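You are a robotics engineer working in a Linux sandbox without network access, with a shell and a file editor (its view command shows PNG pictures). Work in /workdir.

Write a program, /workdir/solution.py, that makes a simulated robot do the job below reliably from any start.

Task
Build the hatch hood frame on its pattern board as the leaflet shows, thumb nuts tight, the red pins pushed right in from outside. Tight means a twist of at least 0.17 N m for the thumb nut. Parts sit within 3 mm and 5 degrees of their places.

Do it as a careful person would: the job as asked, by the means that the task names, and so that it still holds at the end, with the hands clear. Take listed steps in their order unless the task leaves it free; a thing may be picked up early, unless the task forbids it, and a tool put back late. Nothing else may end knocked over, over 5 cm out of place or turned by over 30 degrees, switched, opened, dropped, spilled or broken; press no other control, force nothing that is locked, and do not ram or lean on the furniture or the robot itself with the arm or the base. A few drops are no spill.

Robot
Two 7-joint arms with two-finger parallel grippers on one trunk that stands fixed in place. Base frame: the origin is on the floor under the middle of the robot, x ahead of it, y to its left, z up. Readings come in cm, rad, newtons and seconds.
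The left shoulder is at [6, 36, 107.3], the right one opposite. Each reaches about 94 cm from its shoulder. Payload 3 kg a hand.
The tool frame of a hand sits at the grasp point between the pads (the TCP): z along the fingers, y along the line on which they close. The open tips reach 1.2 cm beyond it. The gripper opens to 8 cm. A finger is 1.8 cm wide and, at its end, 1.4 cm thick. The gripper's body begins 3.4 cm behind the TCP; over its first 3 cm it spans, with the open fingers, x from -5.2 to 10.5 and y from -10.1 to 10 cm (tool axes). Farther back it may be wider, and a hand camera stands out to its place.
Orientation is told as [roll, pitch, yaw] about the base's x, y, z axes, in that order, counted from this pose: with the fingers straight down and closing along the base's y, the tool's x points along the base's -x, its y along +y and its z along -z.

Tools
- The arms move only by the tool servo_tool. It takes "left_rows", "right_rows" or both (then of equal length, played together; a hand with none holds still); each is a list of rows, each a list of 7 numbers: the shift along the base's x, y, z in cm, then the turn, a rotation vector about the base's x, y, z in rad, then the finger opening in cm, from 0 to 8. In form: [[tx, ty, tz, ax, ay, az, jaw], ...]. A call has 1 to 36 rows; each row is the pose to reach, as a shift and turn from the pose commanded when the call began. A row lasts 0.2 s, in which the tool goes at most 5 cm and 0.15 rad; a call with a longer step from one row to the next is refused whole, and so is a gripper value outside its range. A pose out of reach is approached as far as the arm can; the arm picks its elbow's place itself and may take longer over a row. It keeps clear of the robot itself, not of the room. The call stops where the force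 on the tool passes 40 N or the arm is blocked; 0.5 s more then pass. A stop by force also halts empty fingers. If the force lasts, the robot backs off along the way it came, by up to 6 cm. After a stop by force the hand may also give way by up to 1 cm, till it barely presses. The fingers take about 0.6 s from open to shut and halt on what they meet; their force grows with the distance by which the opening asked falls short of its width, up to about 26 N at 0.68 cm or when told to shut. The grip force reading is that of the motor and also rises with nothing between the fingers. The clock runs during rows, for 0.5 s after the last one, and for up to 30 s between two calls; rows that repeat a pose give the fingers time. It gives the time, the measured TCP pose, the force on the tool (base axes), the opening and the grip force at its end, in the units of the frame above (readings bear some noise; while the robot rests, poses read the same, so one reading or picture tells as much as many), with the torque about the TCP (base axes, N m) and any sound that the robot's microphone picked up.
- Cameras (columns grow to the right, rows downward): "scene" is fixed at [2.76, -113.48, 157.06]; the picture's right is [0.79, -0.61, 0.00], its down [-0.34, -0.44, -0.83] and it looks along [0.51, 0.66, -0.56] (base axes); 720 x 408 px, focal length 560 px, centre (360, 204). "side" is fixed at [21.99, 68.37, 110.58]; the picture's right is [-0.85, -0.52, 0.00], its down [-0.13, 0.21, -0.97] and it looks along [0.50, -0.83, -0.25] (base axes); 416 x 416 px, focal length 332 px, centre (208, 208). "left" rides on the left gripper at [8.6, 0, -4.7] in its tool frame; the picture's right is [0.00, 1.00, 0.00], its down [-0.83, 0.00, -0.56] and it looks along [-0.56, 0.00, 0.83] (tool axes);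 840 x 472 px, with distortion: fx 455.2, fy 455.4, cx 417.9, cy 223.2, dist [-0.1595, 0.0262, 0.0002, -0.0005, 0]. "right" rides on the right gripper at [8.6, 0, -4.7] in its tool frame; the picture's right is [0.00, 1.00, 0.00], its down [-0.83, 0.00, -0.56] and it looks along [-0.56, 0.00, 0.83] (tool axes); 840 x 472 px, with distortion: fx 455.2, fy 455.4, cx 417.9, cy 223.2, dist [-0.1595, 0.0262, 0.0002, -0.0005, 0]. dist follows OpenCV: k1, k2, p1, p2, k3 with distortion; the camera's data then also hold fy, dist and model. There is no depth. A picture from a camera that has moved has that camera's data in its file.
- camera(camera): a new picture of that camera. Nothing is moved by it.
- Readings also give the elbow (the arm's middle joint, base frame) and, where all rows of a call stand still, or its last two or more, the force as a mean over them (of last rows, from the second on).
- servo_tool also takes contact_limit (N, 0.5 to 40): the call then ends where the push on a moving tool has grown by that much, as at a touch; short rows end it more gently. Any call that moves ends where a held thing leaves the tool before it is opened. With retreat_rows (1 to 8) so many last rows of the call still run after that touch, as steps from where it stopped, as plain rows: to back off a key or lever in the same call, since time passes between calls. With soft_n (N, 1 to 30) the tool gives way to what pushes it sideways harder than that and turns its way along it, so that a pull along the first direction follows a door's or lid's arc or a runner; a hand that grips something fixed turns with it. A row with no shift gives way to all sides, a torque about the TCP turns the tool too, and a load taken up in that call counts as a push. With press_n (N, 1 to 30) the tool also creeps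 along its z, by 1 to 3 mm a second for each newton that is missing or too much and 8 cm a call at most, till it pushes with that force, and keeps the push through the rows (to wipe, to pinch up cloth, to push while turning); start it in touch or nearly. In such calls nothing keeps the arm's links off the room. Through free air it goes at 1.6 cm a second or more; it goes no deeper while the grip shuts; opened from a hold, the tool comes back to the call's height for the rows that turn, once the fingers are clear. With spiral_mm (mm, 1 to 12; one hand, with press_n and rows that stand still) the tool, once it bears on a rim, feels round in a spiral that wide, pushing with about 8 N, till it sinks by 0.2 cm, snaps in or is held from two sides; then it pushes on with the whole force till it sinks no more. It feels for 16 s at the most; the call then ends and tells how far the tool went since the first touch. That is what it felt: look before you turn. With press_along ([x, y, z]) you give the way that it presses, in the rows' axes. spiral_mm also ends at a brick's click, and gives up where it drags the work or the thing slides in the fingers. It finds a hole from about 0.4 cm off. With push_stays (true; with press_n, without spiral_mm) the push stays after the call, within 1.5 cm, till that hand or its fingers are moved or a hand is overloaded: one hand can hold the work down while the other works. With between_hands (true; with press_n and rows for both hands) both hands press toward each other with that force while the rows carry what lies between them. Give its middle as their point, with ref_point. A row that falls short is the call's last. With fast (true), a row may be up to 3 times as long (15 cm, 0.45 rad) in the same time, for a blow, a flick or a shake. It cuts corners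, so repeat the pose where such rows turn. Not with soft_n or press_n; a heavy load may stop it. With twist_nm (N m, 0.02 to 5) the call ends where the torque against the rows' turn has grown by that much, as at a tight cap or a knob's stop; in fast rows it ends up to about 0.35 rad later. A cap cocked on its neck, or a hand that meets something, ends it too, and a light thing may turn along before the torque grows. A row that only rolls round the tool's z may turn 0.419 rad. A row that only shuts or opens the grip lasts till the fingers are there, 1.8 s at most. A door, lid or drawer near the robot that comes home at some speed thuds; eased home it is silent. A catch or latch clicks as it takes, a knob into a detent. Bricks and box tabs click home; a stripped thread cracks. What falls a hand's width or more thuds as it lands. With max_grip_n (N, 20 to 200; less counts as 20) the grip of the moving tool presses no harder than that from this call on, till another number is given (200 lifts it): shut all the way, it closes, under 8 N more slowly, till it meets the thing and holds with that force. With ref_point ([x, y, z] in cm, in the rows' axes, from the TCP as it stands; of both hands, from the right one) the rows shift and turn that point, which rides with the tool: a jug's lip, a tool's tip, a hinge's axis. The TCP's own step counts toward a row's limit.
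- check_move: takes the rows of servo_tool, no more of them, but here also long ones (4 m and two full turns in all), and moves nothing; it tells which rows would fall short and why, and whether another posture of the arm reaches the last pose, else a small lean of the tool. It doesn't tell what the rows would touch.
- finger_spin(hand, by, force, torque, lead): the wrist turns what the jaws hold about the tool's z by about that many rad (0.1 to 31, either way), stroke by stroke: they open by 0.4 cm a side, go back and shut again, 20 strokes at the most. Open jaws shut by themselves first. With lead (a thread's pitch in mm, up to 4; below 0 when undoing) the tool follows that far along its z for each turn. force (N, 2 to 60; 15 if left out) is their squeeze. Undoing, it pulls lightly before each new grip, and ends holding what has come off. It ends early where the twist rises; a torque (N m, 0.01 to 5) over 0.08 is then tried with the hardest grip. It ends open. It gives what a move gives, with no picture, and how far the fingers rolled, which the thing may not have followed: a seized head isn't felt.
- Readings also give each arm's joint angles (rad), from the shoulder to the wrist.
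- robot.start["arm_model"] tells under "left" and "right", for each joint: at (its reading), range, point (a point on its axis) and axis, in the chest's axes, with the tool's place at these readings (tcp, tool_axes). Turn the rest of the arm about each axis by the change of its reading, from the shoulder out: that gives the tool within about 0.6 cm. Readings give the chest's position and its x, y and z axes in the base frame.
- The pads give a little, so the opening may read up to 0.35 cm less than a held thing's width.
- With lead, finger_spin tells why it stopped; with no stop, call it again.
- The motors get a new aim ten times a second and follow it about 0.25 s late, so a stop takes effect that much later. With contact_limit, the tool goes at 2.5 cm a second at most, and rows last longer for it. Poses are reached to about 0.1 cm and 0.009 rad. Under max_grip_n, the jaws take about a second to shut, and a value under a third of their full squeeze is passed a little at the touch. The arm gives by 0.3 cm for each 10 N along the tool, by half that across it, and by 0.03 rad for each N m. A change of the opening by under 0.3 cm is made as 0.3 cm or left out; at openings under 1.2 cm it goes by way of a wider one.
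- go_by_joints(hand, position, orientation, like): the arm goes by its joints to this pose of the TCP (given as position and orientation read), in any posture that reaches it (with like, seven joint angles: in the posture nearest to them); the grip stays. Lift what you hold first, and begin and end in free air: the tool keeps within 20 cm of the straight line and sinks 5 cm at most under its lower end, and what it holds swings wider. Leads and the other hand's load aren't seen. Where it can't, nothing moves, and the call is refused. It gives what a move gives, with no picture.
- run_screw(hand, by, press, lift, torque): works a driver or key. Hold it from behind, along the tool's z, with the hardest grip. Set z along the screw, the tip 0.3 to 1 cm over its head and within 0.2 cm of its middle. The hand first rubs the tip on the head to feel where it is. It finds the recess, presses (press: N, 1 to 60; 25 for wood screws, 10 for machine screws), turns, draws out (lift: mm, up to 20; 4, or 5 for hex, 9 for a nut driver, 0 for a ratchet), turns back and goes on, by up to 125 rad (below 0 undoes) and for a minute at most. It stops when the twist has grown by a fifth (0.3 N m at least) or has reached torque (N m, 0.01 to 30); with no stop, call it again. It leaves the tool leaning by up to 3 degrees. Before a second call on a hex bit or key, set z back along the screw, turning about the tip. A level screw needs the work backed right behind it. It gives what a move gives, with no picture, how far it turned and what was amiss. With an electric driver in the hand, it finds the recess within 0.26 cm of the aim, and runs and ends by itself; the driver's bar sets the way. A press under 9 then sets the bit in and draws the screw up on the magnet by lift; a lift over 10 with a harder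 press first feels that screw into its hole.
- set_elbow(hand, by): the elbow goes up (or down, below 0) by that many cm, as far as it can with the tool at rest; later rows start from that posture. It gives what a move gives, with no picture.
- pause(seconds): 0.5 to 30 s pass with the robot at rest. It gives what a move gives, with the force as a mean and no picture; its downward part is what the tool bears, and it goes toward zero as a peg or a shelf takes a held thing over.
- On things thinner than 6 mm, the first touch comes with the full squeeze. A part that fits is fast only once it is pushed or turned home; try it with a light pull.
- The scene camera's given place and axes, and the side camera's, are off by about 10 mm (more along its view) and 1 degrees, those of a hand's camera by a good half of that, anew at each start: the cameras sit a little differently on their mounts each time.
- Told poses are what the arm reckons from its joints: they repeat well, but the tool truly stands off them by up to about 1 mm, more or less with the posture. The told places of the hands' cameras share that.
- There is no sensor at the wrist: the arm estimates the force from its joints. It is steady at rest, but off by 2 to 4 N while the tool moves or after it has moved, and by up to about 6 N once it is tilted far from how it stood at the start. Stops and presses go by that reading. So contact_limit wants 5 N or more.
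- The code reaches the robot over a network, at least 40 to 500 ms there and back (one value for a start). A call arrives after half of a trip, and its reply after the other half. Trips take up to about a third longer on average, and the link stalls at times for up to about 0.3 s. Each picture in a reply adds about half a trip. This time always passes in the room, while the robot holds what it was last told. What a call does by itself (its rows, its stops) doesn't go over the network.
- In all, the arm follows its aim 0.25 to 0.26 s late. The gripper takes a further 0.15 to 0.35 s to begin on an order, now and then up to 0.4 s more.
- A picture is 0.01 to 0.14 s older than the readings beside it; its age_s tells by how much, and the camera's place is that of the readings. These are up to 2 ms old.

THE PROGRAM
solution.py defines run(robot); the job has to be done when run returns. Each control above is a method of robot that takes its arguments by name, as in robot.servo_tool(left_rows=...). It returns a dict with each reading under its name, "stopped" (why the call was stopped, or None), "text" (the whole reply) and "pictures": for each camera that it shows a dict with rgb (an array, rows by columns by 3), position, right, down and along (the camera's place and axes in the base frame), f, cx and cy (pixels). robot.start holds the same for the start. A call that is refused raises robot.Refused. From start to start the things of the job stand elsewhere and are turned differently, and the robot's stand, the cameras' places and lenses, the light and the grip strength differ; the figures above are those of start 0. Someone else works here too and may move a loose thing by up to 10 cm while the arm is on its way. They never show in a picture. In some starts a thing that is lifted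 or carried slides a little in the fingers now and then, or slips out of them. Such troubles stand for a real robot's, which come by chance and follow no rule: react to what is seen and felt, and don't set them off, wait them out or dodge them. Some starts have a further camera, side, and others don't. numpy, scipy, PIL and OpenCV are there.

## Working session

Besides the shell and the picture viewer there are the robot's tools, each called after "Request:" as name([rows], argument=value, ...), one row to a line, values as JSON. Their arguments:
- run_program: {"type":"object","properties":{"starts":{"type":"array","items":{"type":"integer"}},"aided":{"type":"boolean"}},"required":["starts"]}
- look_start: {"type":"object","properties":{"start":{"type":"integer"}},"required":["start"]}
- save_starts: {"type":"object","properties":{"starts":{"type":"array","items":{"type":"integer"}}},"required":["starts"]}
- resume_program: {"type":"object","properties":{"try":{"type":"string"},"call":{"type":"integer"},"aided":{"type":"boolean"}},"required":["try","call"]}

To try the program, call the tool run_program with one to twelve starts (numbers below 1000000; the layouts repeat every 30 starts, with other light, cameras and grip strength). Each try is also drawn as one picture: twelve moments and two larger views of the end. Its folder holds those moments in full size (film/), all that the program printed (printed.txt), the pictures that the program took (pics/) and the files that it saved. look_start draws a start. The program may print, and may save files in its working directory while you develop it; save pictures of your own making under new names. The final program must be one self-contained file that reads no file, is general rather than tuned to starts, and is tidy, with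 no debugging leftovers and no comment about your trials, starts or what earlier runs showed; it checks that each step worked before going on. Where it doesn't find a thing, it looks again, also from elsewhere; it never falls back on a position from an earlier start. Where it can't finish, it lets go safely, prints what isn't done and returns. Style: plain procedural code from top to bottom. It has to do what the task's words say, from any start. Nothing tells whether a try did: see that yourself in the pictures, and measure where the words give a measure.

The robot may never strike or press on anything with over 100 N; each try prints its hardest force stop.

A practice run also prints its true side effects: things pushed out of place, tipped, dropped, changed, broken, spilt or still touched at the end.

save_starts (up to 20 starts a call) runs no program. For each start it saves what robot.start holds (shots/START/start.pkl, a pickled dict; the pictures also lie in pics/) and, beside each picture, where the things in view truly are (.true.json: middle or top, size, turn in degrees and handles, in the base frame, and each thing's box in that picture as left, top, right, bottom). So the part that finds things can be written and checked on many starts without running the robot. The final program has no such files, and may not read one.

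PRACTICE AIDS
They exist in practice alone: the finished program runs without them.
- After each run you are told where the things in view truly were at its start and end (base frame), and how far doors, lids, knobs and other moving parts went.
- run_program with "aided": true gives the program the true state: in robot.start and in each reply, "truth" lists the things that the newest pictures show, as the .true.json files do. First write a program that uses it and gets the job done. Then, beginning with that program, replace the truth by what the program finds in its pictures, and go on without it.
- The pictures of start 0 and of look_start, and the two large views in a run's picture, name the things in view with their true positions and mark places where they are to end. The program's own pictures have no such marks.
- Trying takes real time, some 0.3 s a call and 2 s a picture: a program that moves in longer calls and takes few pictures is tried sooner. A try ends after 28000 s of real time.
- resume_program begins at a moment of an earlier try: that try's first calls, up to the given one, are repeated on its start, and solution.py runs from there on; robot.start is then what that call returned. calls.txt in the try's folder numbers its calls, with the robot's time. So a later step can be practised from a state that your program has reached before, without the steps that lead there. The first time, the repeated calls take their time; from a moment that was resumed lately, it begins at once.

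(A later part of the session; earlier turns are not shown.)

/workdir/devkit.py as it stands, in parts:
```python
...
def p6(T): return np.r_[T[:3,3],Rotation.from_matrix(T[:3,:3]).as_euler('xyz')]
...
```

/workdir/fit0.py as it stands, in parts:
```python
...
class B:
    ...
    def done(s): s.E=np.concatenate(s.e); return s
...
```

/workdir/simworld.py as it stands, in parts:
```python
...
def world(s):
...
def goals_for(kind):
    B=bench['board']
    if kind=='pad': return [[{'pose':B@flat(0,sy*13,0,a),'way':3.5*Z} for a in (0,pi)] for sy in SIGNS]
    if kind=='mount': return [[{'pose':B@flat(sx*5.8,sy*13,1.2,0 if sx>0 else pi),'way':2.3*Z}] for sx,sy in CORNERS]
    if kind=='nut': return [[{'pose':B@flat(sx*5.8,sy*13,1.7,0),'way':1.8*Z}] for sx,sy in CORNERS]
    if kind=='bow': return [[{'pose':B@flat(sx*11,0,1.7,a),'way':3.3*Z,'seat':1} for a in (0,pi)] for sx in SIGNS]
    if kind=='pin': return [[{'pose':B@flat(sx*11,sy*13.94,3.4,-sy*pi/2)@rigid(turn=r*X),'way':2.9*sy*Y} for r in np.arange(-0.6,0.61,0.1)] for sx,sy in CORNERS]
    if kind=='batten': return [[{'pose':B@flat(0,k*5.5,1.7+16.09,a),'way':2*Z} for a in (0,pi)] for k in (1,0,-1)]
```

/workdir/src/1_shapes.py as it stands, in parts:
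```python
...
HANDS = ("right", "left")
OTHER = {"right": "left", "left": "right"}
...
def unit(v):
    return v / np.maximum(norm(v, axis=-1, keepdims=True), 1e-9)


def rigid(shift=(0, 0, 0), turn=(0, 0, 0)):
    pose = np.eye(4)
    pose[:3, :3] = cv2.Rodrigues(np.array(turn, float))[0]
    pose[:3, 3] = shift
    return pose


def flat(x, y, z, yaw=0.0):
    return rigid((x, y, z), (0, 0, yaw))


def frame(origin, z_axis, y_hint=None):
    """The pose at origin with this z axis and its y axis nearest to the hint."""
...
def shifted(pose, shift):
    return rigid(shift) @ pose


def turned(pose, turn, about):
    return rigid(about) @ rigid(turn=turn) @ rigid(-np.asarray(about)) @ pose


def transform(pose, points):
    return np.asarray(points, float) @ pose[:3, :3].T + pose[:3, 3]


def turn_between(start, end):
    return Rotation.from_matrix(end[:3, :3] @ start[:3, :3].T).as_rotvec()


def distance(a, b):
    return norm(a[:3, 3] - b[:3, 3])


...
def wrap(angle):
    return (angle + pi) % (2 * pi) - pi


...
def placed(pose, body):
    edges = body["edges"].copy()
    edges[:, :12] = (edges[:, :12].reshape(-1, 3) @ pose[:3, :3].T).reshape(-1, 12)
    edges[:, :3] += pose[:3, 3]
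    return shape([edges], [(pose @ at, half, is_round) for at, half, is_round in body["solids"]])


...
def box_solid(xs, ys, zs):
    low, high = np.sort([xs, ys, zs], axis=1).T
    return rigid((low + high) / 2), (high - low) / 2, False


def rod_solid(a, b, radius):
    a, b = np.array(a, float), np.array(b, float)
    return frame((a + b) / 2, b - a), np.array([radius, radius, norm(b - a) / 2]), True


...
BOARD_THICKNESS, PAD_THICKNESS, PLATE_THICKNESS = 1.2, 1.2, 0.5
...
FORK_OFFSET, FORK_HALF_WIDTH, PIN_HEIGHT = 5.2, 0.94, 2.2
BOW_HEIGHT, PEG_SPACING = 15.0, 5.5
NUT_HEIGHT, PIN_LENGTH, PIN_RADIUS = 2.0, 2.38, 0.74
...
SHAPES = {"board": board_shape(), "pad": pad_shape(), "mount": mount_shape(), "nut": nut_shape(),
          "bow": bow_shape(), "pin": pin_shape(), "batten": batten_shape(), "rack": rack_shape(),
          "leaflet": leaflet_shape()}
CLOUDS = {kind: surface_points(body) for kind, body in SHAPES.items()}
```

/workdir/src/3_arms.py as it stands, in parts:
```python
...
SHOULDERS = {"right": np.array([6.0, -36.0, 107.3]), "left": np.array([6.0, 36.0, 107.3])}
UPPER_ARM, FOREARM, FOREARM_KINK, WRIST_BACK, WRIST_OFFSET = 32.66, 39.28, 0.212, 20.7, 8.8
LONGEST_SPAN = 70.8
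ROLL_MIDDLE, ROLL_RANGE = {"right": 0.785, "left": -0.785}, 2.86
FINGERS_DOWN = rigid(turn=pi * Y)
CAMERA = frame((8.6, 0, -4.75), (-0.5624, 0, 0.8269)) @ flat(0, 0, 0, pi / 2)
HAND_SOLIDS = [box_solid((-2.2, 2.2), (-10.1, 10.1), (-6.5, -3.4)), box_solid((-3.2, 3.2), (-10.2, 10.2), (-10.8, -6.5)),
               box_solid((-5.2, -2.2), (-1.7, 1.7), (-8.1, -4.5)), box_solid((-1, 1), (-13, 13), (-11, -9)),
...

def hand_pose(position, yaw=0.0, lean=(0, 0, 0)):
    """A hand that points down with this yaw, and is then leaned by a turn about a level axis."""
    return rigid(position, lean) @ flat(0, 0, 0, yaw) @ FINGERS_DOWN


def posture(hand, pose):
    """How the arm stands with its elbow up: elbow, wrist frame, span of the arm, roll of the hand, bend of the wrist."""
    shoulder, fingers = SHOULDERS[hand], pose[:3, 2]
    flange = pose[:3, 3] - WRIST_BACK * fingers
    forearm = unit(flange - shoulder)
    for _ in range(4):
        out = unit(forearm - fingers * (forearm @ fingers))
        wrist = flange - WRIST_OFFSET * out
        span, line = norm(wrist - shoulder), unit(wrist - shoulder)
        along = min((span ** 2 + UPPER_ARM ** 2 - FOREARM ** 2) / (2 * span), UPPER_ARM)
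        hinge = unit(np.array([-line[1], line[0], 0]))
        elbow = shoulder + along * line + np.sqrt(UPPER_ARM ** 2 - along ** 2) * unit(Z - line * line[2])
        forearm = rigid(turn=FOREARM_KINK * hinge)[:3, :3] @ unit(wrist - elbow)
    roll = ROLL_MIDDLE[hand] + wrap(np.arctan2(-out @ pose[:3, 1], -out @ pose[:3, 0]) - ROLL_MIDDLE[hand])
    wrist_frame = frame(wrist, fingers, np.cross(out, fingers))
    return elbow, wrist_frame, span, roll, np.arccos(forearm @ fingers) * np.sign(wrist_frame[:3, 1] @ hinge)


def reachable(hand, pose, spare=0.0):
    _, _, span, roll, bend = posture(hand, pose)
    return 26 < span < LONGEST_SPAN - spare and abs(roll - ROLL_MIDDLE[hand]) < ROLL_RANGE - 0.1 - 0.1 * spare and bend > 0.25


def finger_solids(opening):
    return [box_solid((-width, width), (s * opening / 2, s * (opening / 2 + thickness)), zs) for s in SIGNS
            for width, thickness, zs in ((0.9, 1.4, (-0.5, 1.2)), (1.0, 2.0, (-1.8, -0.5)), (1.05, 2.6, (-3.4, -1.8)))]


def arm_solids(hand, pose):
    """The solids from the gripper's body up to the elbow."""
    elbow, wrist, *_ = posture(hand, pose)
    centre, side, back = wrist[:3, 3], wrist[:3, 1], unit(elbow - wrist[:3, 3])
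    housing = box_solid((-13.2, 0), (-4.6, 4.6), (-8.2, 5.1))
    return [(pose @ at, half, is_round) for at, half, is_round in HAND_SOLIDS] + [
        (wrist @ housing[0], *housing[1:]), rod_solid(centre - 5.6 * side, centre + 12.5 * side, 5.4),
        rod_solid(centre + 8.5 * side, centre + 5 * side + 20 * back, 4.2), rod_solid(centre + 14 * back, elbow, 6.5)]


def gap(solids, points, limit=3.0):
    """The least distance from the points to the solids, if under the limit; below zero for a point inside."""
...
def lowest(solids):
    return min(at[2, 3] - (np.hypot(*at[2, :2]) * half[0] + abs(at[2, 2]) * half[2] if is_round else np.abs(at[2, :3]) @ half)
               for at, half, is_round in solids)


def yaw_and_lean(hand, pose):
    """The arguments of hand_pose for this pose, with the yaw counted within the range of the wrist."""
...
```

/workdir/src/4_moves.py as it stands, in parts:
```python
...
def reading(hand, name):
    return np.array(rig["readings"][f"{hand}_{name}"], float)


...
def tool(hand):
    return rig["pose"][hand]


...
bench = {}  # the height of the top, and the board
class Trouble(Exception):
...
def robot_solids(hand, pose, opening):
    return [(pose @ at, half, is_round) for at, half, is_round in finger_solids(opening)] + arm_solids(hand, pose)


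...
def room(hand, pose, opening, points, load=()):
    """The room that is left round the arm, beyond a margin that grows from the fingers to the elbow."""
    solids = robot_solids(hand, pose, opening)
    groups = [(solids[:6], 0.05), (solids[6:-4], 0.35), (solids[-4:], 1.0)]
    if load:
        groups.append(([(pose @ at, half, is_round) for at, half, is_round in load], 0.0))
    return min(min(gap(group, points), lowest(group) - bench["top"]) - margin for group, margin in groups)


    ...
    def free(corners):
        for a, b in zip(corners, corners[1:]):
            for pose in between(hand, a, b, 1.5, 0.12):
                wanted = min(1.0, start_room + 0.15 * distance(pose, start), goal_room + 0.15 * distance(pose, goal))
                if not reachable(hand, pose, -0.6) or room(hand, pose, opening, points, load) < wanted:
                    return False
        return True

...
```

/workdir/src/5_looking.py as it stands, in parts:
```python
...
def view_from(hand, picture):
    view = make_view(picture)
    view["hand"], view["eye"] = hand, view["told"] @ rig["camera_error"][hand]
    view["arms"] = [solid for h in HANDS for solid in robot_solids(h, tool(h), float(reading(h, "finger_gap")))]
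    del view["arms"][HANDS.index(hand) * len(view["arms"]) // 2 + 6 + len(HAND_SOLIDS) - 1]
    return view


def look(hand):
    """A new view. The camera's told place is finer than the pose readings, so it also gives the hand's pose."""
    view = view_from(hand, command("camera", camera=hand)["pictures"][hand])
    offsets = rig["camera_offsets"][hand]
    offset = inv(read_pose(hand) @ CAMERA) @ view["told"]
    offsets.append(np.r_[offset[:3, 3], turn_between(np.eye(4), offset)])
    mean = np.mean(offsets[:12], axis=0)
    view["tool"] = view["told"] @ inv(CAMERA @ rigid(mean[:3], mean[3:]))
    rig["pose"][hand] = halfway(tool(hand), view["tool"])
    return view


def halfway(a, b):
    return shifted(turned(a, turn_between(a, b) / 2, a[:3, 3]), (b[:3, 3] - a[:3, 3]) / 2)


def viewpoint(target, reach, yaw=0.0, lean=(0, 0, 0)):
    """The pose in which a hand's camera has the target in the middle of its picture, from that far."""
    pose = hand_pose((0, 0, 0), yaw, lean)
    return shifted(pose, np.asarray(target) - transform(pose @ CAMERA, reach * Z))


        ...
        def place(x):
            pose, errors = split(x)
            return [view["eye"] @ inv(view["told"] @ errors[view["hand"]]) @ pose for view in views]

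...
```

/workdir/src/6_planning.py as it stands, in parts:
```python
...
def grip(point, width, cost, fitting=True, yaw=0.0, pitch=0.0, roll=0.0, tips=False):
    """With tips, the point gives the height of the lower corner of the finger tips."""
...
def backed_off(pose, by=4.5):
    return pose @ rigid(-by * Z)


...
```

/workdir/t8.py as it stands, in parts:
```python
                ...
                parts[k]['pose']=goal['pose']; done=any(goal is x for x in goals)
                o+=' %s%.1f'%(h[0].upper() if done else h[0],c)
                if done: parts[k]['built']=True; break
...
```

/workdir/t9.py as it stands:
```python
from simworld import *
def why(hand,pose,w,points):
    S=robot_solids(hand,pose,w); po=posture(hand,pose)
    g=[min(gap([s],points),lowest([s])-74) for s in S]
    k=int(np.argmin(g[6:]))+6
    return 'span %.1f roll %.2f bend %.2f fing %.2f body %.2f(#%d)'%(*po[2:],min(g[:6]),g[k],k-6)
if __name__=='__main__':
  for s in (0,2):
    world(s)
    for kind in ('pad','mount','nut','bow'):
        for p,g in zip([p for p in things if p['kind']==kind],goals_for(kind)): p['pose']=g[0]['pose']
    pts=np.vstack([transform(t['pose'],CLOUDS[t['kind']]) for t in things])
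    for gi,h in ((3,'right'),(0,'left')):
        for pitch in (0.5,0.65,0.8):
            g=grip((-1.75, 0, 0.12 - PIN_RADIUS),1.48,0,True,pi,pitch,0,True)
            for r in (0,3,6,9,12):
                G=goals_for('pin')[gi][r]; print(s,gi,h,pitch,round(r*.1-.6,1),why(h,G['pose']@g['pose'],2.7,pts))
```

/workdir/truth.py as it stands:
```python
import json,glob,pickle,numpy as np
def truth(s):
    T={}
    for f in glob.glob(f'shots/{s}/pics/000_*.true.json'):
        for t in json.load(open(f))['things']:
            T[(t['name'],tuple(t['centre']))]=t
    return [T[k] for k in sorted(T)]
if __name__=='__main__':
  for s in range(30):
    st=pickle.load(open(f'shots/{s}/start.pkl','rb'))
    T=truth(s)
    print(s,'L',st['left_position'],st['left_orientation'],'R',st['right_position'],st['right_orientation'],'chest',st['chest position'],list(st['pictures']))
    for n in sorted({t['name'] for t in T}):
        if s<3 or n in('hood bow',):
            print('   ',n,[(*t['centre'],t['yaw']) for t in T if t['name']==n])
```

```bash
cd /workdir && cat > t10.py <<'EOF'
from t9 import *
for s in (0,2):
    world(s)
    for kind in ('pad',):
        for p,g in zip([p for p in things if p['kind']==kind],goals_for(kind)): p['pose']=g[0]['pose']
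    pts=np.vstack([transform(t['pose'],CLOUDS[t['kind']]) for t in things])
    G=goals_for('mount')[0][0]; h='right' if s==0 else 'left'
    for yaw,sg in ((0,-1),(pi,1)):
        for pitch in (0.5,0.6,0.7,0.8,0.9):
            g=grip((5.2,0,0.75),1.88,0,True,yaw,sg*pitch,0,True)
            print(s,h,round(yaw,1),pitch,why(h,G['pose']@g['pose'],3,pts),'pick table clearance %.2f'%lowest(robot_solids(h,flat(70,-40,0)@g['pose'],3)[6:-4]))
for s in (0,2,11,14):
    world(s); B=[p for p in things if p['kind']=='pad']; B.sort(key=lambda p:p['pose'][1,3]); B[0]['pose']=goals_for('pad')[0][0]['pose']
    pts=np.vstack([transform(t['pose'],CLOUDS[t['kind']]) for t in things]); P=B[1]['pose']
    res=[]
    for h in HANDS:
        for g in GRIPS['pad']:
            T=P@g['pose']
            if reachable(h,T): res.append((min(room(h,T,4.8,pts),room(h,shifted(T,3*Z),4.8,pts),room(h,backed_off(T),4.8,pts)),h,T))
    res.sort(key=lambda r:-r[0])
    print(s,p6(P))
    for r,h,T in res[:4]: print('   %.2f'%r,h,T[:3,3],yaw_and_lean(h,T),why(h,T,4.8,pts))
EOF
python3 t10.py
```

```text
0 right 0 0.5 span 71.6 roll -0.63 bend 0.64 fing 0.75 body 0.95(#7) pick table clearance 0.94
0 right 0 0.6 span 70.9 roll -0.79 bend 0.47 fing 0.75 body 0.01(#7) pick table clearance -0.07
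0 right 0 0.7 span 70.5 roll -1.05 bend 0.37 fing 0.77 body -0.80(#7) pick table clearance -1.08
0 right 0 0.8 span 71.0 roll -1.47 bend 0.34 fing 0.77 body -0.99(#7) pick table clearance -2.07
0 right 0 0.9 span 72.1 roll -1.96 bend -0.41 fing 0.75 body -1.12(#7) pick table clearance -3.04
0 right 3.1 0.5 span 71.6 roll 2.52 bend 0.64 fing 0.75 body 2.40(#2) pick table clearance 3.69
0 right 3.1 0.6 span 70.9 roll 2.35 bend 0.47 fing 0.75 body 1.98(#2) pick table clearance 3.03
0 right 3.1 0.7 span 70.5 roll 2.10 bend 0.37 fing 0.77 body 1.57(#2) pick table clearance 2.34
0 right 3.1 0.8 span 71.0 roll 1.67 bend 0.34 fing 0.77 body 1.19(#2) pick table clearance 1.64
0 right 3.1 0.9 span 72.1 roll 1.18 bend -0.41 fing 0.75 body 0.84(#2) pick table clearance 0.92
2 left 0 0.5 span 72.0 roll 0.61 bend 0.72 fing 0.75 body 0.95(#7) pick table clearance 0.94
2 left 0 0.6 span 71.2 roll 0.78 bend 0.51 fing 0.75 body 0.01(#7) pick table clearance -0.07
2 left 0 0.7 span 70.8 roll 1.02 bend 0.40 fing 0.77 body -0.80(#7) pick table clearance -1.08
2 left 0 0.8 span 71.2 roll 1.41 bend 0.36 fing 0.77 body -0.99(#7) pick table clearance -2.07
2 left 0 0.9 span 72.1 roll 1.88 bend -0.41 fing 0.75 body -1.12(#7) pick table clearance -3.04
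2 left 3.1 0.5 span 72.0 roll -2.54 bend 0.72 fing 0.75 body 2.40(#2) pick table clearance 3.69
2 left 3.1 0.6 span 71.2 roll -2.36 bend 0.51 fing 0.75 body 1.98(#2) pick table clearance 3.03
2 left 3.1 0.7 span 70.8 roll -2.12 bend 0.40 fing 0.77 body 1.57(#2) pick table clearance 2.34
2 left 3.1 0.8 span 71.2 roll -1.73 bend 0.36 fing 0.77 body 1.19(#2) pick table clearance 1.64
2 left 3.1 0.9 span 72.1 roll -1.26 bend -0.41 fing 0.75 body 0.84(#2) pick table clearance 0.92
0 [78.8   11.1   74.     0.     0.     0.035]
   -1.15 left [76.306 10.894 75.877] (np.float64(0.03490658503988647), array([ 0.2  ,  0.007, -0.   ])) span 68.3 roll 0.54 bend 1.01 fing -0.05 body -0.24(#3)
   -1.15 right [68.311 10.614 75.877] (np.float64(3.1764992386296793), array([ 0.2  ,  0.007, -0.   ])) span 67.9 roll 2.72 bend 0.78 fing -0.05 body -0.29(#3)
   -1.15 left [68.311 10.614 75.877] (np.float64(-3.106686068549907), array([ 0.2  ,  0.007, -0.   ])) span 61.3 roll -2.50 bend 0.80 fing -0.05 body -0.29(#3)
   -1.15 right [68.311 10.614 75.877] (np.float64(0.03490658503988675), array([ 0.2  ,  0.007, -0.   ])) span 67.9 roll -0.42 bend 0.78 fing -0.05 body -0.29(#3)
2 [78.1   18.4   74.     0.     0.    -0.052]
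   -2.42 left [80.59  18.15  75.877] (np.float64(-3.193952531149623), array([ 0.2 , -0.01,  0.  ])) span 69.6 roll -2.80 bend 1.03 fing -0.05 body -0.58(#4)
   -2.42 left [73.226 18.655 75.555] (np.float64(-3.1939525311496233), array([ 0.01,  0.2 , -0.  ])) span 65.6 roll -2.98 bend 1.02 fing 0.20 body -2.07(#4)
   -2.42 left [73.226 18.655 75.555] (np.float64(-0.05235987755982985), array([ 0.01,  0.2 , -0.  ])) span 65.6 roll 0.16 bend 1.02 fing 0.20 body -2.07(#4)
   -2.42 left [67.948 18.834 76.175] (np.float64(0.009694504133323123), array([ 0.207,  0.594, -0.   ])) span 69.9 roll 0.30 bend 1.64 fing -0.05 body -0.89(#4)
11 [73.   18.4  74.    0.    0.   -0.07]
   -1.88 right [62.181 19.058 76.175] (np.float64(3.0097251018168665), array([ 0.133, -0.614,  0.   ])) span 65.5 roll 1.17 bend 0.37 fing -0.24 body -1.53(#0)
   -1.88 right [62.181 19.058 76.175] (np.float64(-0.13186755177292575), array([ 0.133, -0.614,  0.   ])) span 65.5 roll -1.97 bend 0.37 fing -0.24 body -1.53(#0)
   -1.89 right [62.194 19.254 76.175] (np.float64(3.1338338652031728), array([-0.217, -0.59 ,  0.   ])) span 68.1 roll 1.68 bend 0.82 fing -0.67 body -1.54(#0)
   -1.89 right [62.194 19.254 76.175] (np.float64(-0.007758788386620363), array([-0.217, -0.59 ,  0.   ])) span 68.1 roll -1.46 bend 0.82 fing -0.67 body -1.54(#0)
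14 [86.    18.9   74.     0.     0.     3.054]
   -2.45 left [81.009 19.217 75.877] (np.float64(-3.2288591161895104), array([ 0.199, -0.017,  0.   ])) span 69.6 roll -2.84 bend 1.02 fing -0.05 body -1.60(#4)
   -2.45 left [81.009 19.217 75.877] (np.float64(-0.08726646259971674), array([ 0.199, -0.017,  0.   ])) span 69.6 roll 0.30 bend 1.02 fing -0.05 body -1.60(#4)
   -2.48 left [75.659 19.805 75.555] (np.float64(-0.0872664625997166), array([ 0.017,  0.199, -0.   ])) span 67.7 roll 0.12 bend 1.10 fing -0.48 body -2.13(#4)
   -2.48 left [75.659 19.805 75.555] (np.float64(-3.22885911618951), array([ 0.017,  0.199, -0.   ])) span 67.7 roll -3.02 bend 1.10 fing -0.48 body -2.13(#4)
```

```bash
cd /workdir && sed -i 's/^LONGEST_SPAN = 70.8/LONGEST_SPAN = 71.4/' src/3_arms.py && sed -i 's/ and bend > 0.25$/ and bend > 0.22/' src/3_arms.py && python3 - <<'EOF'
s=open('src/3_arms.py').read()
s=s.replace("return elbow, wrist_frame, span, roll, np.arccos(forearm @ fingers) * np.sign(wrist_frame[:3, 1] @ hinge)",
"return elbow, wrist_frame, span, roll, np.arccos(forearm @ fingers) * np.sign(wrist_frame[:3, 1] @ hinge + 0.3)")
open('src/3_arms.py','w').write(s)
EOF
cat > src/6_planning.py <<'EOF'


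# ---------------------------------------------------------------- choosing grips
# A grip holds the hand's pose in the part's frame, the width between the fingers, a cost, and its
# use: to "fit" the part under the hand's own camera, to fit it "watched" by the other hand's
# camera, only to "shift" it to a better place, or only to "drag" it there.

def grip(point, width, use, yaw, pitch, roll=0.0, cost=0.0, tips=True):
    """With tips, the point gives the height of the lower corner of the finger tips."""
    pose = flat(*point, yaw) @ rigid(turn=roll * X) @ rigid(turn=pitch * Y) @ FINGERS_DOWN
    if tips:
        pose = shifted(pose, (1.2 * np.cos(pitch) + 0.9 * abs(np.sin(pitch))) * Z - 0.6 * pose[:3, 2] * (1, 1, 0))
    return {"pose": pose, "width": width, "use": use, "cost": cost + 2 * (pitch ** 2 + roll ** 2) + 1.5 * (use == "watched")}


def grips_for(kind):
    pitches, found = np.arange(-6, 7) / 10, []
    for yaw, toward_camera in ((0.0, -1), (pi, 1)):
        if kind == "pad":
            found += [grip((toward_camera * x, 0, 0.2), 3.6, "fit" if 0 <= x <= 2.5 and pitch > -0.45 else "shift", yaw, pitch, cost=0.2 * abs(x))
                      for x in (0, 2.5, -3, 5, -5) for pitch in pitches[::2]]
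            found += [grip((s * 8.3, 0, PAD_THICKNESS + 0.1), 0.5, "drag", yaw + pi / 2, pitch, cost=1.0)
                      for s in SIGNS for pitch in (-0.45, -0.3, 0.3, 0.45)]
        if kind == "batten":
            found += [grip((toward_camera * x, 0, 0.2), 2.0, "fit" if 4 <= x <= 6 and pitch > -0.35 else "shift", yaw, pitch, cost=0.2 * abs(x - 4.5))
                      for x in (4.5, 6, 0, -4.5, 9, -9) for pitch in pitches]
        if kind == "mount":
            found += [grip((FORK_OFFSET, 0, 0.9), 2 * FORK_HALF_WIDTH, "fit" if yaw == 0 and pitch > -0.45 else "watched", yaw, pitch)
                      for pitch in np.arange(-5, 8) / 10]
            found += [grip((FORK_OFFSET, 0, 1.3), 2.72, "shift", yaw + pi / 2, pitch, cost=0.5) for pitch in pitches]
        if kind == "pin":
            found += [grip((-1.75, 0, 0.12 - PIN_RADIUS), 2 * PIN_RADIUS, "fit" if yaw and pitch > 0 else "shift", yaw, pitch)
                      for pitch in np.arange(-3, 8) / 10]
        if kind == "bow":
            found += [grip((0, y, BOW_HEIGHT), 2.18, "watched", yaw + pi / 2, pitch, roll, 0.2 * abs(y), tips=False)
                      for y in (0, 2.75, -2.75) for pitch in (0, 0.15, -0.15, 0.3) for roll in np.arange(-5, 6) / 10
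                      if y or abs(roll) < 0.25]
    if kind == "nut":
        found = [grip((0, 0, 1.9), 2.3, "fit", yaw, pitch, cost=8 * abs(pitch), tips=False)
                 for yaw in np.arange(16) * pi / 8 for pitch in (0, 0.25, -0.25, 0.35, -0.35)]
    return found


GRIPS = {kind: grips_for(kind) for kind in ("pad", "mount", "nut", "bow", "pin", "batten")}
PLAY = 1.2  # how much wider than a part the fingers open


def backed_off(pose, by=4.5):
    return pose @ rigid(-by * Z)


def strain(hand, pose, width, points, way):
    """What it costs to have the open hand at this pose and to shift it by way; infinite if that can't be done."""
    if not (reachable(hand, pose) and reachable(hand, shifted(pose, way)) and reachable(hand, backed_off(pose))):
        return np.inf
    least = np.inf
    for other in (pose, shifted(pose, way), backed_off(pose)):
        least = min(least, room(hand, other, width + PLAY, points))
        if least < 0:
            return np.inf
    _, _, span, _, bend = posture(hand, pose)
    return max(0.0, 0.8 - least) + 0.01 * span + 0.12 * max(0.0, span - 68) ** 2 + 2 * max(0.0, 0.45 - bend)


def usable_grips(kind, place, pairs, surroundings):
    """The cost of each of these pairs of hand and grip number that is possible with the part at this place."""
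    points = np.vstack([surroundings, transform(place["pose"], CLOUDS[kind])])
    grips = GRIPS[kind]
    costs = {(hand, k): grips[k]["cost"] / 2 + strain(hand, place["pose"] @ grips[k]["pose"], grips[k]["width"], points, place["way"])
             for hand, k in pairs}
    return {pair: cost for pair, cost in costs.items() if cost < np.inf}


def lies_free(kind, pose, points, margin):
    """Whether a part at this pose keeps the margin from all that stands higher than its bottom."""
    solids = placed(pose, SHAPES[kind])["solids"]
    return gap(solids, points[points[:, 2] > lowest(solids) + 0.25]) > margin


def plan(part, goals, stops=()):
    """The cheapest move of a part: to one of the goals, or with stops to one from which a goal can be reached.

    A goal or stop holds a pose and the way from there to where the part is free. Returns the
    cost, the hand, the grip and the goal or stop.
    """
    kind, grips = part["kind"], GRIPS[part["kind"]]
    points = np.vstack([transform(thing["pose"], CLOUDS[thing["kind"]]) for thing in things if thing is not part])
    pairs = list(itertools.product(HANDS, range(len(grips))))
    fitting = [pair for pair in pairs if grips[pair[1]]["use"] in ("fit", "watched")]
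    taking = usable_grips(kind, {"pose": part["pose"], "way": 3 * Z}, pairs if stops else fitting, points)
    options = []
    if not stops:
        options = [(taking[pair] + cost, pair, goal) for goal in goals for pair, cost in usable_grips(kind, goal, taking, points).items()]
    elif taking:
        ending = {}
        for goal in goals:
            for pair, cost in usable_grips(kind, goal, fitting, points).items():
                ending[pair] = min(cost, ending.get(pair, np.inf))
        for stop in stops:
            if stop.get("seat") or lies_free(kind, stop["pose"], points, 0.8):
                slides = abs(stop["pose"][2, 3] - part["pose"][2, 3]) < 0.5 and norm(turn_between(part["pose"], stop["pose"])) < 0.5 and all(
                    lies_free(kind, between_poses(part["pose"], stop["pose"], t), points, 0.3) for t in (0.3, 0.5, 0.7))
                movers = [pair for pair in sorted(taking, key=taking.get) if slides or grips[pair[1]]["use"] != "drag"]
                arriving = usable_grips(kind, stop, movers[:10], points)
                leaving = usable_grips(kind, stop, sorted(ending, key=ending.get)[:12] if arriving else [], points)
                onward = min([cost + ending[pair] for pair, cost in leaving.items()], default=np.inf)
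                options += [(2 + taking[pair] + cost + onward, pair, stop) for pair, cost in arriving.items() if leaving]
    if not options:
        return np.inf, None, None, None
    cost, (hand, k), goal = min(options, key=lambda option: option[0])
    return cost, hand, grips[k], goal


def resting_places(kind):
    """Places on the board and beside it where a part can be put down to be taken anew."""
    on_board = [(-2, y, 0) for y in (0, 4)]
    if kind in ("pad", "batten"):
        beside, yaws = [(x, y) for x in (-4, 0, 4) for y in (20, 22, -24, -30)], [0, pi]
    else:
        beside, yaws = [(-18.5, y) for y in (-18, -6, 4, 14)] + [(-6, -26)], np.arange(1 if kind == "nut" else 8) * pi / 4
    middle = {"mount": 2.7 * X, "pin": -PIN_RADIUS * Z}.get(kind, 0 * X)
    return [{"pose": bench["board"] @ flat(*spot, yaw) @ rigid(-middle), "way": 2 * Z}
            for spot in on_board + [(x, y, -BOARD_THICKNESS) for x, y in beside] for yaw in yaws]
EOF
python3 - <<'EOF'
s=open('/workdir/src/1_shapes.py').read()
s=s.replace('''def distance(a, b):''','''def between_poses(a, b, share):
    return shifted(turned(a, share * turn_between(a, b), a[:3, 3]), share * (b[:3, 3] - a[:3, 3]))


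def distance(a, b):''')
open('/workdir/src/1_shapes.py','w').write(s)
s=open('/workdir/src/5_looking.py').read()
s=s[:s.index('def halfway')]+s[s.index('def viewpoint'):]
s=s.replace('halfway(tool(hand), view["tool"])','between_poses(tool(hand), view["tool"], 0.5)')
open('/workdir/src/5_looking.py','w').write(s)
s=open('/workdir/t8.py').read()
s=s.replace("np.arange(-0.6,0.61,0.1)","np.arange(-0.7,0.71,0.1)")
s=s.replace("o+=' %s%.1f'%(h[0].upper() if done else h[0],c)","o+=' %s%s%.1f'%(h[0].upper() if done else h[0],{'fit':'','watched':'w','shift':'s','drag':'d'}[g['use']],c)")
open('/workdir/t8.py','w').write(s)
EOF
sed -n '1,/^for s in map/p' t8.py | head -n -1 > simworld.py
export OMP_NUM_THREADS=1 OPENBLAS_NUM_THREADS=1; timeout 550 python3 t8.py 0 2 3 5 > tmp/a.txt & timeout 550 python3 t8.py 11 14 8 9 > tmp/b.txt; wait; cat tmp/a.txt tmp/b.txt
```

```text
0 pad: R2.7 FAIL | mount: Rw5.2 R2.3 R2.0 FAIL | nut: R4.6 R1.7 R1.7 R1.7 | bow: Rw5.3 Lw3.4 | pin: r8.8 L4.0 R3.5 FAIL FAIL | batten: R2.1 R2.2 R2.5 26s
2 pad: FAIL FAIL | mount: r9.5 Lw5.6 R2.7 R3.0 FAIL | nut: L5.0 R1.7 L1.7 R4.2 | bow: lw9.5 Rw4.2 Lw3.4 | pin: r7.9 L3.2 rs7.3 R2.6 FAIL FAIL | batten: R2.1 R2.1 R2.2 49s
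3 pad: FAIL FAIL | mount: Rw5.2 R2.2 R2.3 R2.6 | nut: R4.6 R1.7 R1.7 R1.7 | bow: Rw5.3 Lw3.4 | pin: r8.7 L4.0 R2.5 FAIL FAIL | batten: R2.1 R2.2 rs7.8 R2.0 37s
5 pad: FAIL FAIL | mount: r9.7 Lw5.7 R2.3 R2.0 R2.0 | nut: L5.0 R1.7 L1.7 R1.6 | bow: lw9.5 Rw4.2 Lw3.4 | pin: r8.0 L3.2 R2.5 rs7.3 R2.4 FAIL | batten: R2.1 R2.1 R2.5 55s
11 pad: R2.7 FAIL | mount: r9.7 Lw5.7 R2.3 R2.0 R2.5 | nut: L5.0 R1.7 L1.7 R1.8 | bow: lw9.5 Rw4.2 Lw3.4 | pin: r7.9 L3.2 r7.2 R2.6 FAIL FAIL | batten: R2.1 R2.1 R2.5 49s
14 pad: R3.4 FAIL | mount: r9.7 Lw5.7 R2.3 R2.0 R2.0 | nut: L5.0 R1.7 L1.7 R4.7 | bow: lw9.5 Rw4.2 Lw3.4 | pin: r7.9 L3.2 R2.5 FAIL FAIL | batten: R2.1 R2.5 rs7.5 R2.0 53s
8 pad: FAIL FAIL | mount: Rw5.2 R2.3 R2.1 rs8.3 R2.0 | nut: R4.6 R1.7 R1.7 R1.7 | bow: Rw5.3 Lw3.4 | pin: r8.9 L4.0 R2.7 rs7.1 R2.3 FAIL | batten: R2.1 R2.2 rs7.6 R2.0 45s
9 pad: FAIL FAIL | mount: r9.7 Lw5.7 R2.3 R2.7 FAIL | nut: L5.0 R1.7 L1.7 R1.7 | bow: lw9.5 Rw4.2 Lw3.4 | pin: r7.9 L3.2 FAIL FAIL FAIL | batten: R2.1 R2.1 rs7.7 R2.0 57s
```

```bash
cd /workdir && cat > t10.py <<'EOF'
from t9 import *
def best(kind,P,pts,uses,way=3*Z,n=3):
    res=[]; pts=np.vstack([pts,transform(P,CLOUDS[kind])])
    for h in HANDS:
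        for g in GRIPS[kind]:
            T=P@g['pose']; w=g['width']+PLAY
            if g['use'] in uses and reachable(h,T):
                rs=[room(h,x,w,pts) for x in (T,shifted(T,way),backed_off(T))]; res.append((min(rs),h,T,rs,w,[reachable(h,shifted(T,way)),reachable(h,backed_off(T))]))
    res.sort(key=lambda r:-r[0]); print(kind,p6(P),uses,len(res))
    for r,h,T,rs,w,rr in res[:n]: print('   ',np.round(rs,2),rr,h,T[:3,3],'%.2f'%yaw_and_lean(h,T)[0],yaw_and_lean(h,T)[1],why(h,[T,shifted(T,way),backed_off(T)][np.argmin(rs)],w,pts))
def others(p): return np.vstack([transform(t['pose'],CLOUDS[t['kind']]) for t in things if t is not p])
if __name__=='__main__':
    world(2); B=[p for p in things if p['kind']=='pad']; B.sort(key=lambda p:p['pose'][1,3])
    best('pad',B[0]['pose'],others(B[0]),('fit',)); best('pad',B[0]['pose'],others(B[0]),('shift',)); best('pad',B[0]['pose'],others(B[0]),('drag',))
    best('pad',goals_for('pad')[0][0]['pose'],others(B[0]),('fit',))
    B[0]['pose']=goals_for('pad')[0][0]['pose']; best('pad',B[1]['pose'],others(B[1]),('drag',))
    best('pad',flat(72,-11+22,74),others(B[1]),('drag',));best('pad',flat(72,-11+22,74),others(B[1]),('fit',))
    M=[p for p in things if p['kind']=='mount'][-1]; best('mount',M['pose'],others(M),('fit','watched','shift'))
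    for kind in ('pad','mount','nut','bow'):
        for p,g in zip([p for p in things if p['kind']==kind],goals_for(kind)): p['pose']=g[0]['pose']
    for r in (2,4,9,11):
        for gi in (2,3): G=goals_for('pin')[gi][r]; best('pin',G['pose'],others(None),('fit',),G['way'],1)
EOF
python3 t10.py
```

```text
pad [72.9  9.6 74.   0.   0.   0. ] ('fit',) 26
    [-0.25  0.89  0.88] [np.True_, np.True_] right [72.781  9.6   75.555] 0.00 [ 0.  -0.2  0. ] span 70.0 roll -0.72 bend 0.81 fing -0.20 body 0.25(#0)
    [-0.25  0.95  0.88] [np.True_, np.True_] right [70.166  9.6   75.656] 0.00 [ 0.  -0.4  0. ] span 66.0 roll -1.05 bend 0.49 fing -0.20 body 0.21(#7)
    [-0.25  0.88  0.88] [np.True_, np.True_] right [70.281  9.6   75.555] -0.00 [ 0.  -0.2  0. ] span 68.1 roll -0.76 bend 0.72 fing -0.20 body 0.74(#0)
pad [72.9  9.6 74.   0.   0.   0. ] ('shift',) 42
    [-0.25  0.88  0.88] [np.True_, np.True_] right [67.666  9.6   75.656] 0.00 [ 0.  -0.4  0. ] span 64.3 roll -1.13 bend 0.45 fing -0.20 body 1.41(#7)
    [-0.25  0.88  0.88] [np.True_, np.True_] right [67.781  9.6   75.555] 0.00 [ 0.  -0.2  0. ] span 66.1 roll -0.80 bend 0.65 fing -0.20 body 1.31(#0)
    [-0.25  0.9   0.88] [np.True_, np.True_] right [67.9  9.6 75.4] 0.00 [ 0. -0.  0.] span 69.0 roll -0.63 bend 0.93 fing -0.20 body 0.60(#0)
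pad [72.9  9.6 74.   0.   0.   0. ] ('drag',) 15
    [0.07 2.   2.  ] [np.True_, np.True_] right [64.6    9.777 76.712] 1.57 [-0.3  0.   0. ] span 70.3 roll 0.75 bend 1.24 fing 0.12 body 3.00(#0)
    [0.07 2.   2.  ] [np.True_, np.True_] left [64.6    9.777 76.712] 1.57 [-0.3  0.   0. ] span 55.2 roll 1.44 bend 0.50 fing 0.12 body 3.00(#0)
    [0.07 2.   2.  ] [np.True_, np.True_] right [64.6    9.423 76.712] 1.57 [ 0.3 -0.   0. ] span 63.4 roll 1.29 bend 0.59 fing 0.12 body 2.35(#7)
pad [76.   2.  75.2  0.   0.   0. ] ('fit',) 25
    [0.23 2.   2.  ] [np.True_, np.True_] right [73.381  2.    76.755] -0.00 [ 0.  -0.2  0. ] span 66.2 roll -0.65 bend 0.65 fing 0.28 body 1.45(#0)
    [0.23 2.   2.  ] [np.True_, np.True_] left [73.381  2.    76.755] -0.00 [ 0.  -0.2  0. ] span 64.3 roll 0.61 bend 0.58 fing 0.28 body 1.45(#0)
    [0.22 2.   2.  ] [np.True_, np.True_] right [75.881  2.    76.755] 3.14 [-0.  -0.2  0. ] span 68.3 roll 2.53 bend 0.73 fing 0.27 body 1.93(#2)
pad [78.1   18.4   74.     0.     0.    -0.052] ('drag',) 7
    [0.06 2.   2.  ] [np.True_, np.True_] right [69.798 18.574 76.772] 1.52 [ 0.449 -0.024  0.   ] span 71.1 roll 1.16 bend 0.78 fing 0.11 body 1.73(#7)
    [ 0.07 -0.9  -1.35] [np.True_, np.True_] left [69.802 18.657 76.712] -1.62 [ 0.3   -0.016  0.   ] span 59.8 roll -1.02 bend 0.87 fing 3.00 body -1.00(#7)
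    [ 0.06 -1.47 -0.49] [np.True_, np.True_] left [69.798 18.574 76.772] -1.62 [ 0.449 -0.024  0.   ] span 60.8 roll -0.91 bend 0.96 fing 2.52 body -1.12(#7)
pad [72. 11. 74.  0.  0.  0.] ('drag',) 15
    [0.07 2.   2.  ] [np.True_, np.True_] right [63.7   11.177 76.712] 1.57 [-0.3  0.   0. ] span 70.5 roll 0.74 bend 1.27 fing 0.12 body 2.01(#8)
    [0.07 2.   2.  ] [np.True_, np.True_] left [63.7   11.177 76.712] 1.57 [-0.3  0.   0. ] span 54.0 roll 1.40 bend 0.49 fing 0.12 body 2.87(#8)
    [0.07 2.   2.  ] [np.True_, np.True_] right [63.7   10.823 76.712] 1.57 [ 0.3 -0.   0. ] span 63.4 roll 1.26 bend 0.59 fing 0.12 body 1.13(#7)
pad [72. 11. 74.  0.  0.  0.] ('fit',) 26
    [-0.07 -0.22 -0.52] [np.True_, np.True_] right [71.766 11.    75.656] 0.00 [ 0.  -0.4  0. ] span 65.9 roll -1.02 bend 0.55 fing 3.00 body -0.17(#3)
    [ 0.07 -0.38 -0.52] [np.True_, np.True_] right [71.881 11.    75.555] 0.00 [ 0.  -0.2  0. ] span 68.8 roll -0.75 bend 0.81 fing 3.00 body -0.17(#3)
    [-0.14 -0.24 -0.52] [np.True_, np.True_] right [69.266 11.    75.656] -0.00 [ 0.  -0.4  0. ] span 64.1 roll -1.09 bend 0.51 fing 3.00 body -0.17(#3)
mount [ 93.559 -50.996  74.      0.      0.      1.518] ('fit', 'watched', 'shift') 0
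pin [65.     2.94  78.6   -0.5    0.    -1.571] ('fit',) 7
    [0.57 1.17 2.  ] [np.True_, np.True_] left [65.415  4.978 79.359] 1.70 [-0.52   0.456  0.   ] span 64.2 roll 1.65 bend 1.21 fing 0.62 body 1.49(#0)
pin [ 65.    -24.94   78.6    -0.5     0.      1.571] ('fit',) 3
    [0.57 0.62 2.  ] [np.True_, np.True_] right [ 64.585 -26.978  79.359] -1.44 [ 0.52  -0.456  0.   ] span 50.2 roll 0.17 bend 0.44 fing 0.62 body 1.44(#0)
pin [65.     2.94  78.6   -0.3    0.    -1.571] ('fit',) 9
    [0.08 0.58 2.  ] [np.True_, np.True_] left [65.259  5.077 79.438] 1.68 [-0.709  0.249  0.   ] span 60.1 roll 1.31 bend 0.97 fing 0.62 body 0.43(#7)
pin [ 65.    -24.94   78.6    -0.3     0.      1.571] ('fit',) 5
    [0.08 0.58 2.  ] [np.True_, np.True_] right [ 64.741 -27.077  79.438] -1.46 [ 0.709 -0.249  0.   ] span 50.9 roll -0.28 bend 0.70 fing 0.62 body 0.43(#7)
pin [65.     2.94  78.6    0.2    0.    -1.571] ('fit',) 13
    [-0.38 -0.75 -0.4 ] [np.True_, np.True_] right [64.854  4.809 79.32 ] 1.55 [-0.201 -0.197  0.   ] span 64.7 roll 0.61 bend 0.84 fing 1.29 body -0.40(#7)
pin [ 65.    -24.94   78.6     0.2     0.      1.571] ('fit',) 7
    [-0.38 -0.75 -0.4 ] [np.True_, np.True_] right [ 65.146 -26.809  79.32 ] -1.59 [ 0.201  0.197 -0.   ] span 55.1 roll -1.43 bend 0.83 fing 1.29 body -0.40(#7)
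pin [65.     2.94  78.6    0.4    0.    -1.571] ('fit',) 8
    [0.57 0.93 2.  ] [np.True_, np.True_] right [64.658  5.029 79.409] 1.45 [-0.615 -0.35   0.   ] span 66.8 roll 0.29 bend 1.20 fing 0.62 body 1.27(#7)
pin [ 65.    -24.94   78.6     0.4     0.      1.571] ('fit',) 7
    [0.57 0.93 2.  ] [np.True_, np.True_] right [ 65.342 -27.029  79.409] -1.70 [ 0.615  0.35  -0.   ] span 59.3 roll -1.28 bend 1.18 fing 0.62 body 1.27(#7)
```

```bash
cd /workdir && python3 - <<'EOF'
s=open('src/3_arms.py').read()
old=s[s.index('HAND_SOLIDS ='):s.index('def hand_pose')]
new='''CAMERA_SOLIDS = [rod_solid((2.8, 0, -9.3), (8.6, 0, -6.9), 0.7), (CAMERA @ rigid(-1.05 * Z), np.array([1.5, 1.45, 1.15]), False)]
HAND_SOLIDS = {hand: [box_solid((-2.2, 2.2), (-10.1, 10.1), (-6.5, -3.4)), box_solid((-3.2, 3.2), (-10.2, 10.2), (-10.8, -6.5)),
                      box_solid((-5.2, -2.2), (-1.7, 1.7), (-8.1, -4.5)), box_solid((-1, 1), (0, 13 * side), (-11.3, -9.5)),
                      box_solid((-2.5, 2.5), (0, -8.8 * side), (-15.5, -10.8)), rod_solid((0, 0, -10.8), (0, 0, -16), 4.5)]
               for hand, side in zip(HANDS, SIGNS)}


'''
s=s.replace(old,new)
old=s[s.index('def posture('):s.index('def finger_solids')]
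new='''def posture(hand, pose):
    """How the arm stands with its forearm untwisted: elbow, wrist frame, span of the arm, roll of the hand, bend of the wrist."""
    shoulder, fingers = SHOULDERS[hand], pose[:3, 2]
    to_flange = pose[:3, 3] - WRIST_BACK * fingers - shoulder
    out = unit(to_flange - fingers * (to_flange @ fingers))
    wrist = shoulder + to_flange - WRIST_OFFSET * out
    span, line = norm(wrist - shoulder), unit(wrist - shoulder)
    along = min((span ** 2 + UPPER_ARM ** 2 - FOREARM ** 2) / (2 * span), UPPER_ARM)
    elbow = shoulder + along * line - np.sqrt(UPPER_ARM ** 2 - along ** 2) * unit(fingers - line * (fingers @ line))
    roll = ROLL_MIDDLE[hand] + wrap(np.arctan2(-out @ pose[:3, 1], -out @ pose[:3, 0]) - ROLL_MIDDLE[hand])
    bend = np.arctan2((wrist - elbow) @ out, (wrist - elbow) @ fingers) - FOREARM_KINK
    return elbow, frame(wrist, fingers, np.cross(out, fingers)), span, roll, bend


def reachable(hand, pose, spare=0.0):
    _, wrist, span, roll, bend = posture(hand, pose)
    return (26 < span < LONGEST_SPAN - spare and abs(roll - ROLL_MIDDLE[hand]) < ROLL_RANGE - 0.2 - 0.2 * spare
            and bend > -0.3 and abs(wrist[2, 1]) < 0.88 - 0.1 * spare and wrist[2, 0] > -0.9)


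'''
s=s.replace(old,new)
s=s.replace("in HAND_SOLIDS] + [","in HAND_SOLIDS[hand] + CAMERA_SOLIDS] + [")
open('src/3_arms.py','w').write(s)

s=open('src/4_moves.py').read()
s=s.replace("(solids[-4:], 1.0)]","(solids[-4:], 1.3)]")
open('src/4_moves.py','w').write(s)

s=open('src/5_looking.py').read()
old=s[s.index('    view["arms"] = [solid'):s.index('    return view\n\n\ndef look')]
new='''    own, other = (robot_solids(h, tool(h), float(reading(h, "finger_gap"))) for h in (hand, OTHER[hand]))
    view["arms"] = own[:7] + other
'''
s=s.replace(old,new)
open('src/5_looking.py','w').write(s)

s=open('src/6_planning.py').read()
s=s.replace('''def grip(point, width, use, yaw, pitch, roll=0.0, cost=0.0, tips=True):''','''def grip(point, width, use, yaw, pitch, roll=0.0, cost=0.0, tips=True, play=1.2):''')
s=s.replace('''    return {"pose": pose, "width": width, "use": use, "cost": cost + 2 * (pitch ** 2 + roll ** 2) + 1.5 * (use == "watched")}''',
'''    cost += 2 * (pitch ** 2 + roll ** 2) + 1.5 * (use == "watched") + 1.5 * (1.2 - play)
    return {"pose": pose, "width": width, "opening": width + play, "use": use, "cost": cost}''')
s=s.replace('''yaw, pitch, cost=0.2 * abs(x))
                      for x in (0, 2.5, -3, 5, -5) for pitch in pitches[::2]]''','''yaw, pitch, cost=0.2 * abs(x), play=play)
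                      for x in (0, 2.5, -3, 5, -5) for pitch in pitches[::2] for play in (1.2, 0.6)]''')
s=s.replace('''yaw, pitch, cost=0.2 * abs(x - 4.5))
                      for x in (4.5, 6, 0, -4.5, 9, -9) for pitch in pitches]''','''yaw, pitch, cost=0.2 * abs(x - 4.5), play=play)
                      for x in (4.5, 6, 0, -4.5, 9, -9) for pitch in pitches[::2] for play in (1.2, 0.6)]''')
s=s.replace("for pitch in np.arange(-5, 8) / 10]\n            found += [grip((FORK_OFFSET, 0, 1.3), 2.72, \"shift\", yaw + pi / 2, pitch, cost=0.5) for pitch in pitches]",
"for pitch in np.arange(-5, 10) / 10]\n            found += [grip((FORK_OFFSET, 0, 1.3), 2.72, \"shift\", yaw + pi / 2, pitch, cost=0.5) for pitch in np.arange(-5, 10) / 10]")
s=s.replace('''                      for pitch in np.arange(-3, 8) / 10]
''','''                      for pitch in np.arange(-3, 8) / 10]
            found += [grip((-0.09, 0, 0.12 - PIN_RADIUS), 4.93, "shift", yaw + pi / 2, pitch, cost=1.5, play=0.8) for pitch in pitches[2::2]]
''')
s=s.replace("PLAY = 1.2  # how much wider than a part the fingers open\n","")
s=s.replace("def strain(hand, pose, width, points, way):","def strain(hand, pose, opening, points, way):").replace("room(hand, other, width + PLAY, points)","room(hand, other, opening, points)").replace('grips[k]["width"], points','grips[k]["opening"], points')
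s=s.replace("    _, _, span, _, bend = posture(hand, pose)\n","    _, wrist, span, _, bend = posture(hand, pose)\n").replace("+ 2 * max(0.0, 0.45 - bend)","+ max(0.0, 0.3 - bend) + wrist[2, 1] ** 2 / 2")
open('src/6_planning.py','w').write(s)
EOF
sed -i "s/g\['width'\]+PLAY/g['opening']/" t10.py
export OMP_NUM_THREADS=1 OPENBLAS_NUM_THREADS=1; timeout 570 python3 t8.py 0 2 3 5 1 4 6 > tmp/a.txt & timeout 570 python3 t8.py 11 14 8 9 7 10 12 > tmp/b.txt; wait; cat tmp/a.txt tmp/b.txt
```

```text
0 pad: R2.7 rd8.7 R2.7 | mount: Rw5.3 R2.3 Rw3.5 FAIL | nut: R4.5 R1.6 R1.7 R1.6 | bow: Rw5.3 Lw3.4 | pin: rs8.2 L3.8 R2.7 R3.4 rs9.6 R2.5 | batten: R2.1 R2.2 R2.5 36s
2 pad: R4.2 FAIL | mount: r9.5 Lw5.6 R2.3 R3.0 rs8.4 R1.8 | nut: L4.7 R1.7 L1.7 R4.0 | bow: lw9.4 Rw4.1 Lw3.4 | pin: rs7.4 L3.0 R2.7 R3.2 rs9.5 R2.5 | batten: R2.1 R2.2 R2.2 48s
3 pad: R2.8 rd9.2 R2.7 | mount: Rw5.2 R2.2 R1.9 R2.6 | nut: R4.5 R1.6 R1.7 R1.6 | bow: Rw5.3 Lw3.4 | pin: rs8.2 L3.8 R2.6 rs9.6 R2.7 rs9.6 R2.5 | batten: R2.1 R2.2 rs8.0 R2.0 38s
5 pad: R4.5 FAIL | mount: r9.5 Lw5.6 R2.3 R2.0 R1.9 | nut: L4.7 R1.7 L1.6 R1.6 | bow: lw9.4 Rw4.1 Lw3.4 | pin: rs7.5 L3.1 R2.7 rs7.0 R2.6 rs9.8 R2.8 | batten: R2.1 R2.1 R2.5 51s
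1 pad: R2.9 rd9.7 R3.2 | mount: r9.6 Lw5.6 R2.3 R2.0 Rw4.3 | nut: L4.7 R1.7 L1.6 R1.6 | bow: lw9.4 Rw4.1 Lw3.4 | pin: rs7.5 L3.1 rs9.1 R2.6 rs9.1 R2.6 rs9.7 R2.8 | batten: R2.1 R2.2 R2.5 56s
4 pad: R3.2 rd9.3 R3.2 | mount: r9.5 Lw5.6 R2.3 R2.0 Rw5.3 | nut: L4.7 R1.7 L1.6 R1.6 | bow: lw9.4 Rw4.1 Lw3.4 | pin: rs7.5 L3.1 rs9.4 R2.9 rs9.6 R2.7 rs9.5 R2.5 | batten: R2.1 R2.1 FAIL 56s
6 pad: R2.8 rd10.5 R3.2 | mount: r9.5 Lw5.6 R2.3 R2.1 R2.8 | nut: L4.7 R1.7 L1.6 R1.6 | bow: lw9.4 Rw4.1 Lw3.4 | pin: rs7.5 L3.1 R2.9 rs7.0 R2.6 rs9.6 R2.5 | batten: R2.1 R2.1 R2.5 52s
11 pad: R2.7 rd9.3 R3.2 | mount: r9.5 Lw5.6 R2.3 R2.1 R2.5 | nut: L4.7 R1.7 L1.7 R1.6 | bow: lw9.4 Rw4.1 Lw3.4 | pin: rs7.5 L3.1 R2.6 rs9.0 R2.6 rs9.5 R2.5 | batten: R2.1 R2.1 R2.5 56s
14 pad: R3.3 FAIL | mount: r9.5 Lw5.6 R2.3 R2.1 R2.2 | nut: L4.7 R1.7 L1.7 R4.8 | bow: lw9.4 Rw4.1 Lw3.4 | pin: rs7.5 L3.1 R2.7 rs9.1 R2.6 rs9.0 R2.5 | batten: R2.1 R2.5 rs7.4 R2.0 57s
8 pad: R3.6 rd8.6 R2.7 | mount: Rw5.2 R2.3 R2.1 rs8.2 R1.9 | nut: R4.4 R1.6 R1.7 R1.6 | bow: Rw5.3 Lw3.4 | pin: rs8.2 L3.8 R2.7 R2.7 rs9.0 R2.5 | batten: R2.1 R2.2 rs7.5 R2.0 39s
9 pad: R3.1 rd10.1 R3.2 | mount: r9.5 Lw5.6 R2.3 Rw3.6 FAIL | nut: L4.7 R1.7 L1.6 R1.6 | bow: lw9.4 Rw4.1 Lw3.4 | pin: rs7.5 L3.1 R2.8 rs9.0 R2.6 rs9.7 R2.8 | batten: R2.1 R2.2 rs8.2 R2.0 54s
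7 pad: R4.5 FAIL | mount: r9.5 Lw5.6 R2.3 Rw3.5 Rw5.1 | nut: L4.7 R1.7 L1.6 R1.6 | bow: lw9.4 Rw4.1 Lw3.4 | pin: rs7.5 L3.1 R2.6 rs9.0 R2.6 rs9.7 R2.8 | batten: R2.2 R2.2 R2.5 50s
10 pad: R5.0 rd9.3 R3.2 | mount: r9.5 Lw5.6 R2.3 R2.1 FAIL | nut: L4.7 R1.7 L1.6 R1.6 | bow: lw9.4 Rw4.1 Lw3.4 | pin: rs7.5 L3.1 R2.7 rs9.0 R2.6 rs9.7 R2.8 | batten: R2.2 R2.2 R2.5 50s
12 pad: R4.5 rd9.3 R3.2 | mount: r9.5 Lw5.6 R2.4 R1.9 R2.0 | nut: L4.7 R1.7 L1.6 R1.6 | bow: lw9.4 Rw4.1 Lw3.4 | pin: rs7.5 L3.1 R2.7 rs9.1 R2.6 rs9.8 R2.8 | batten: R2.2 R2.1 rs7.6 R2.0 55s
```

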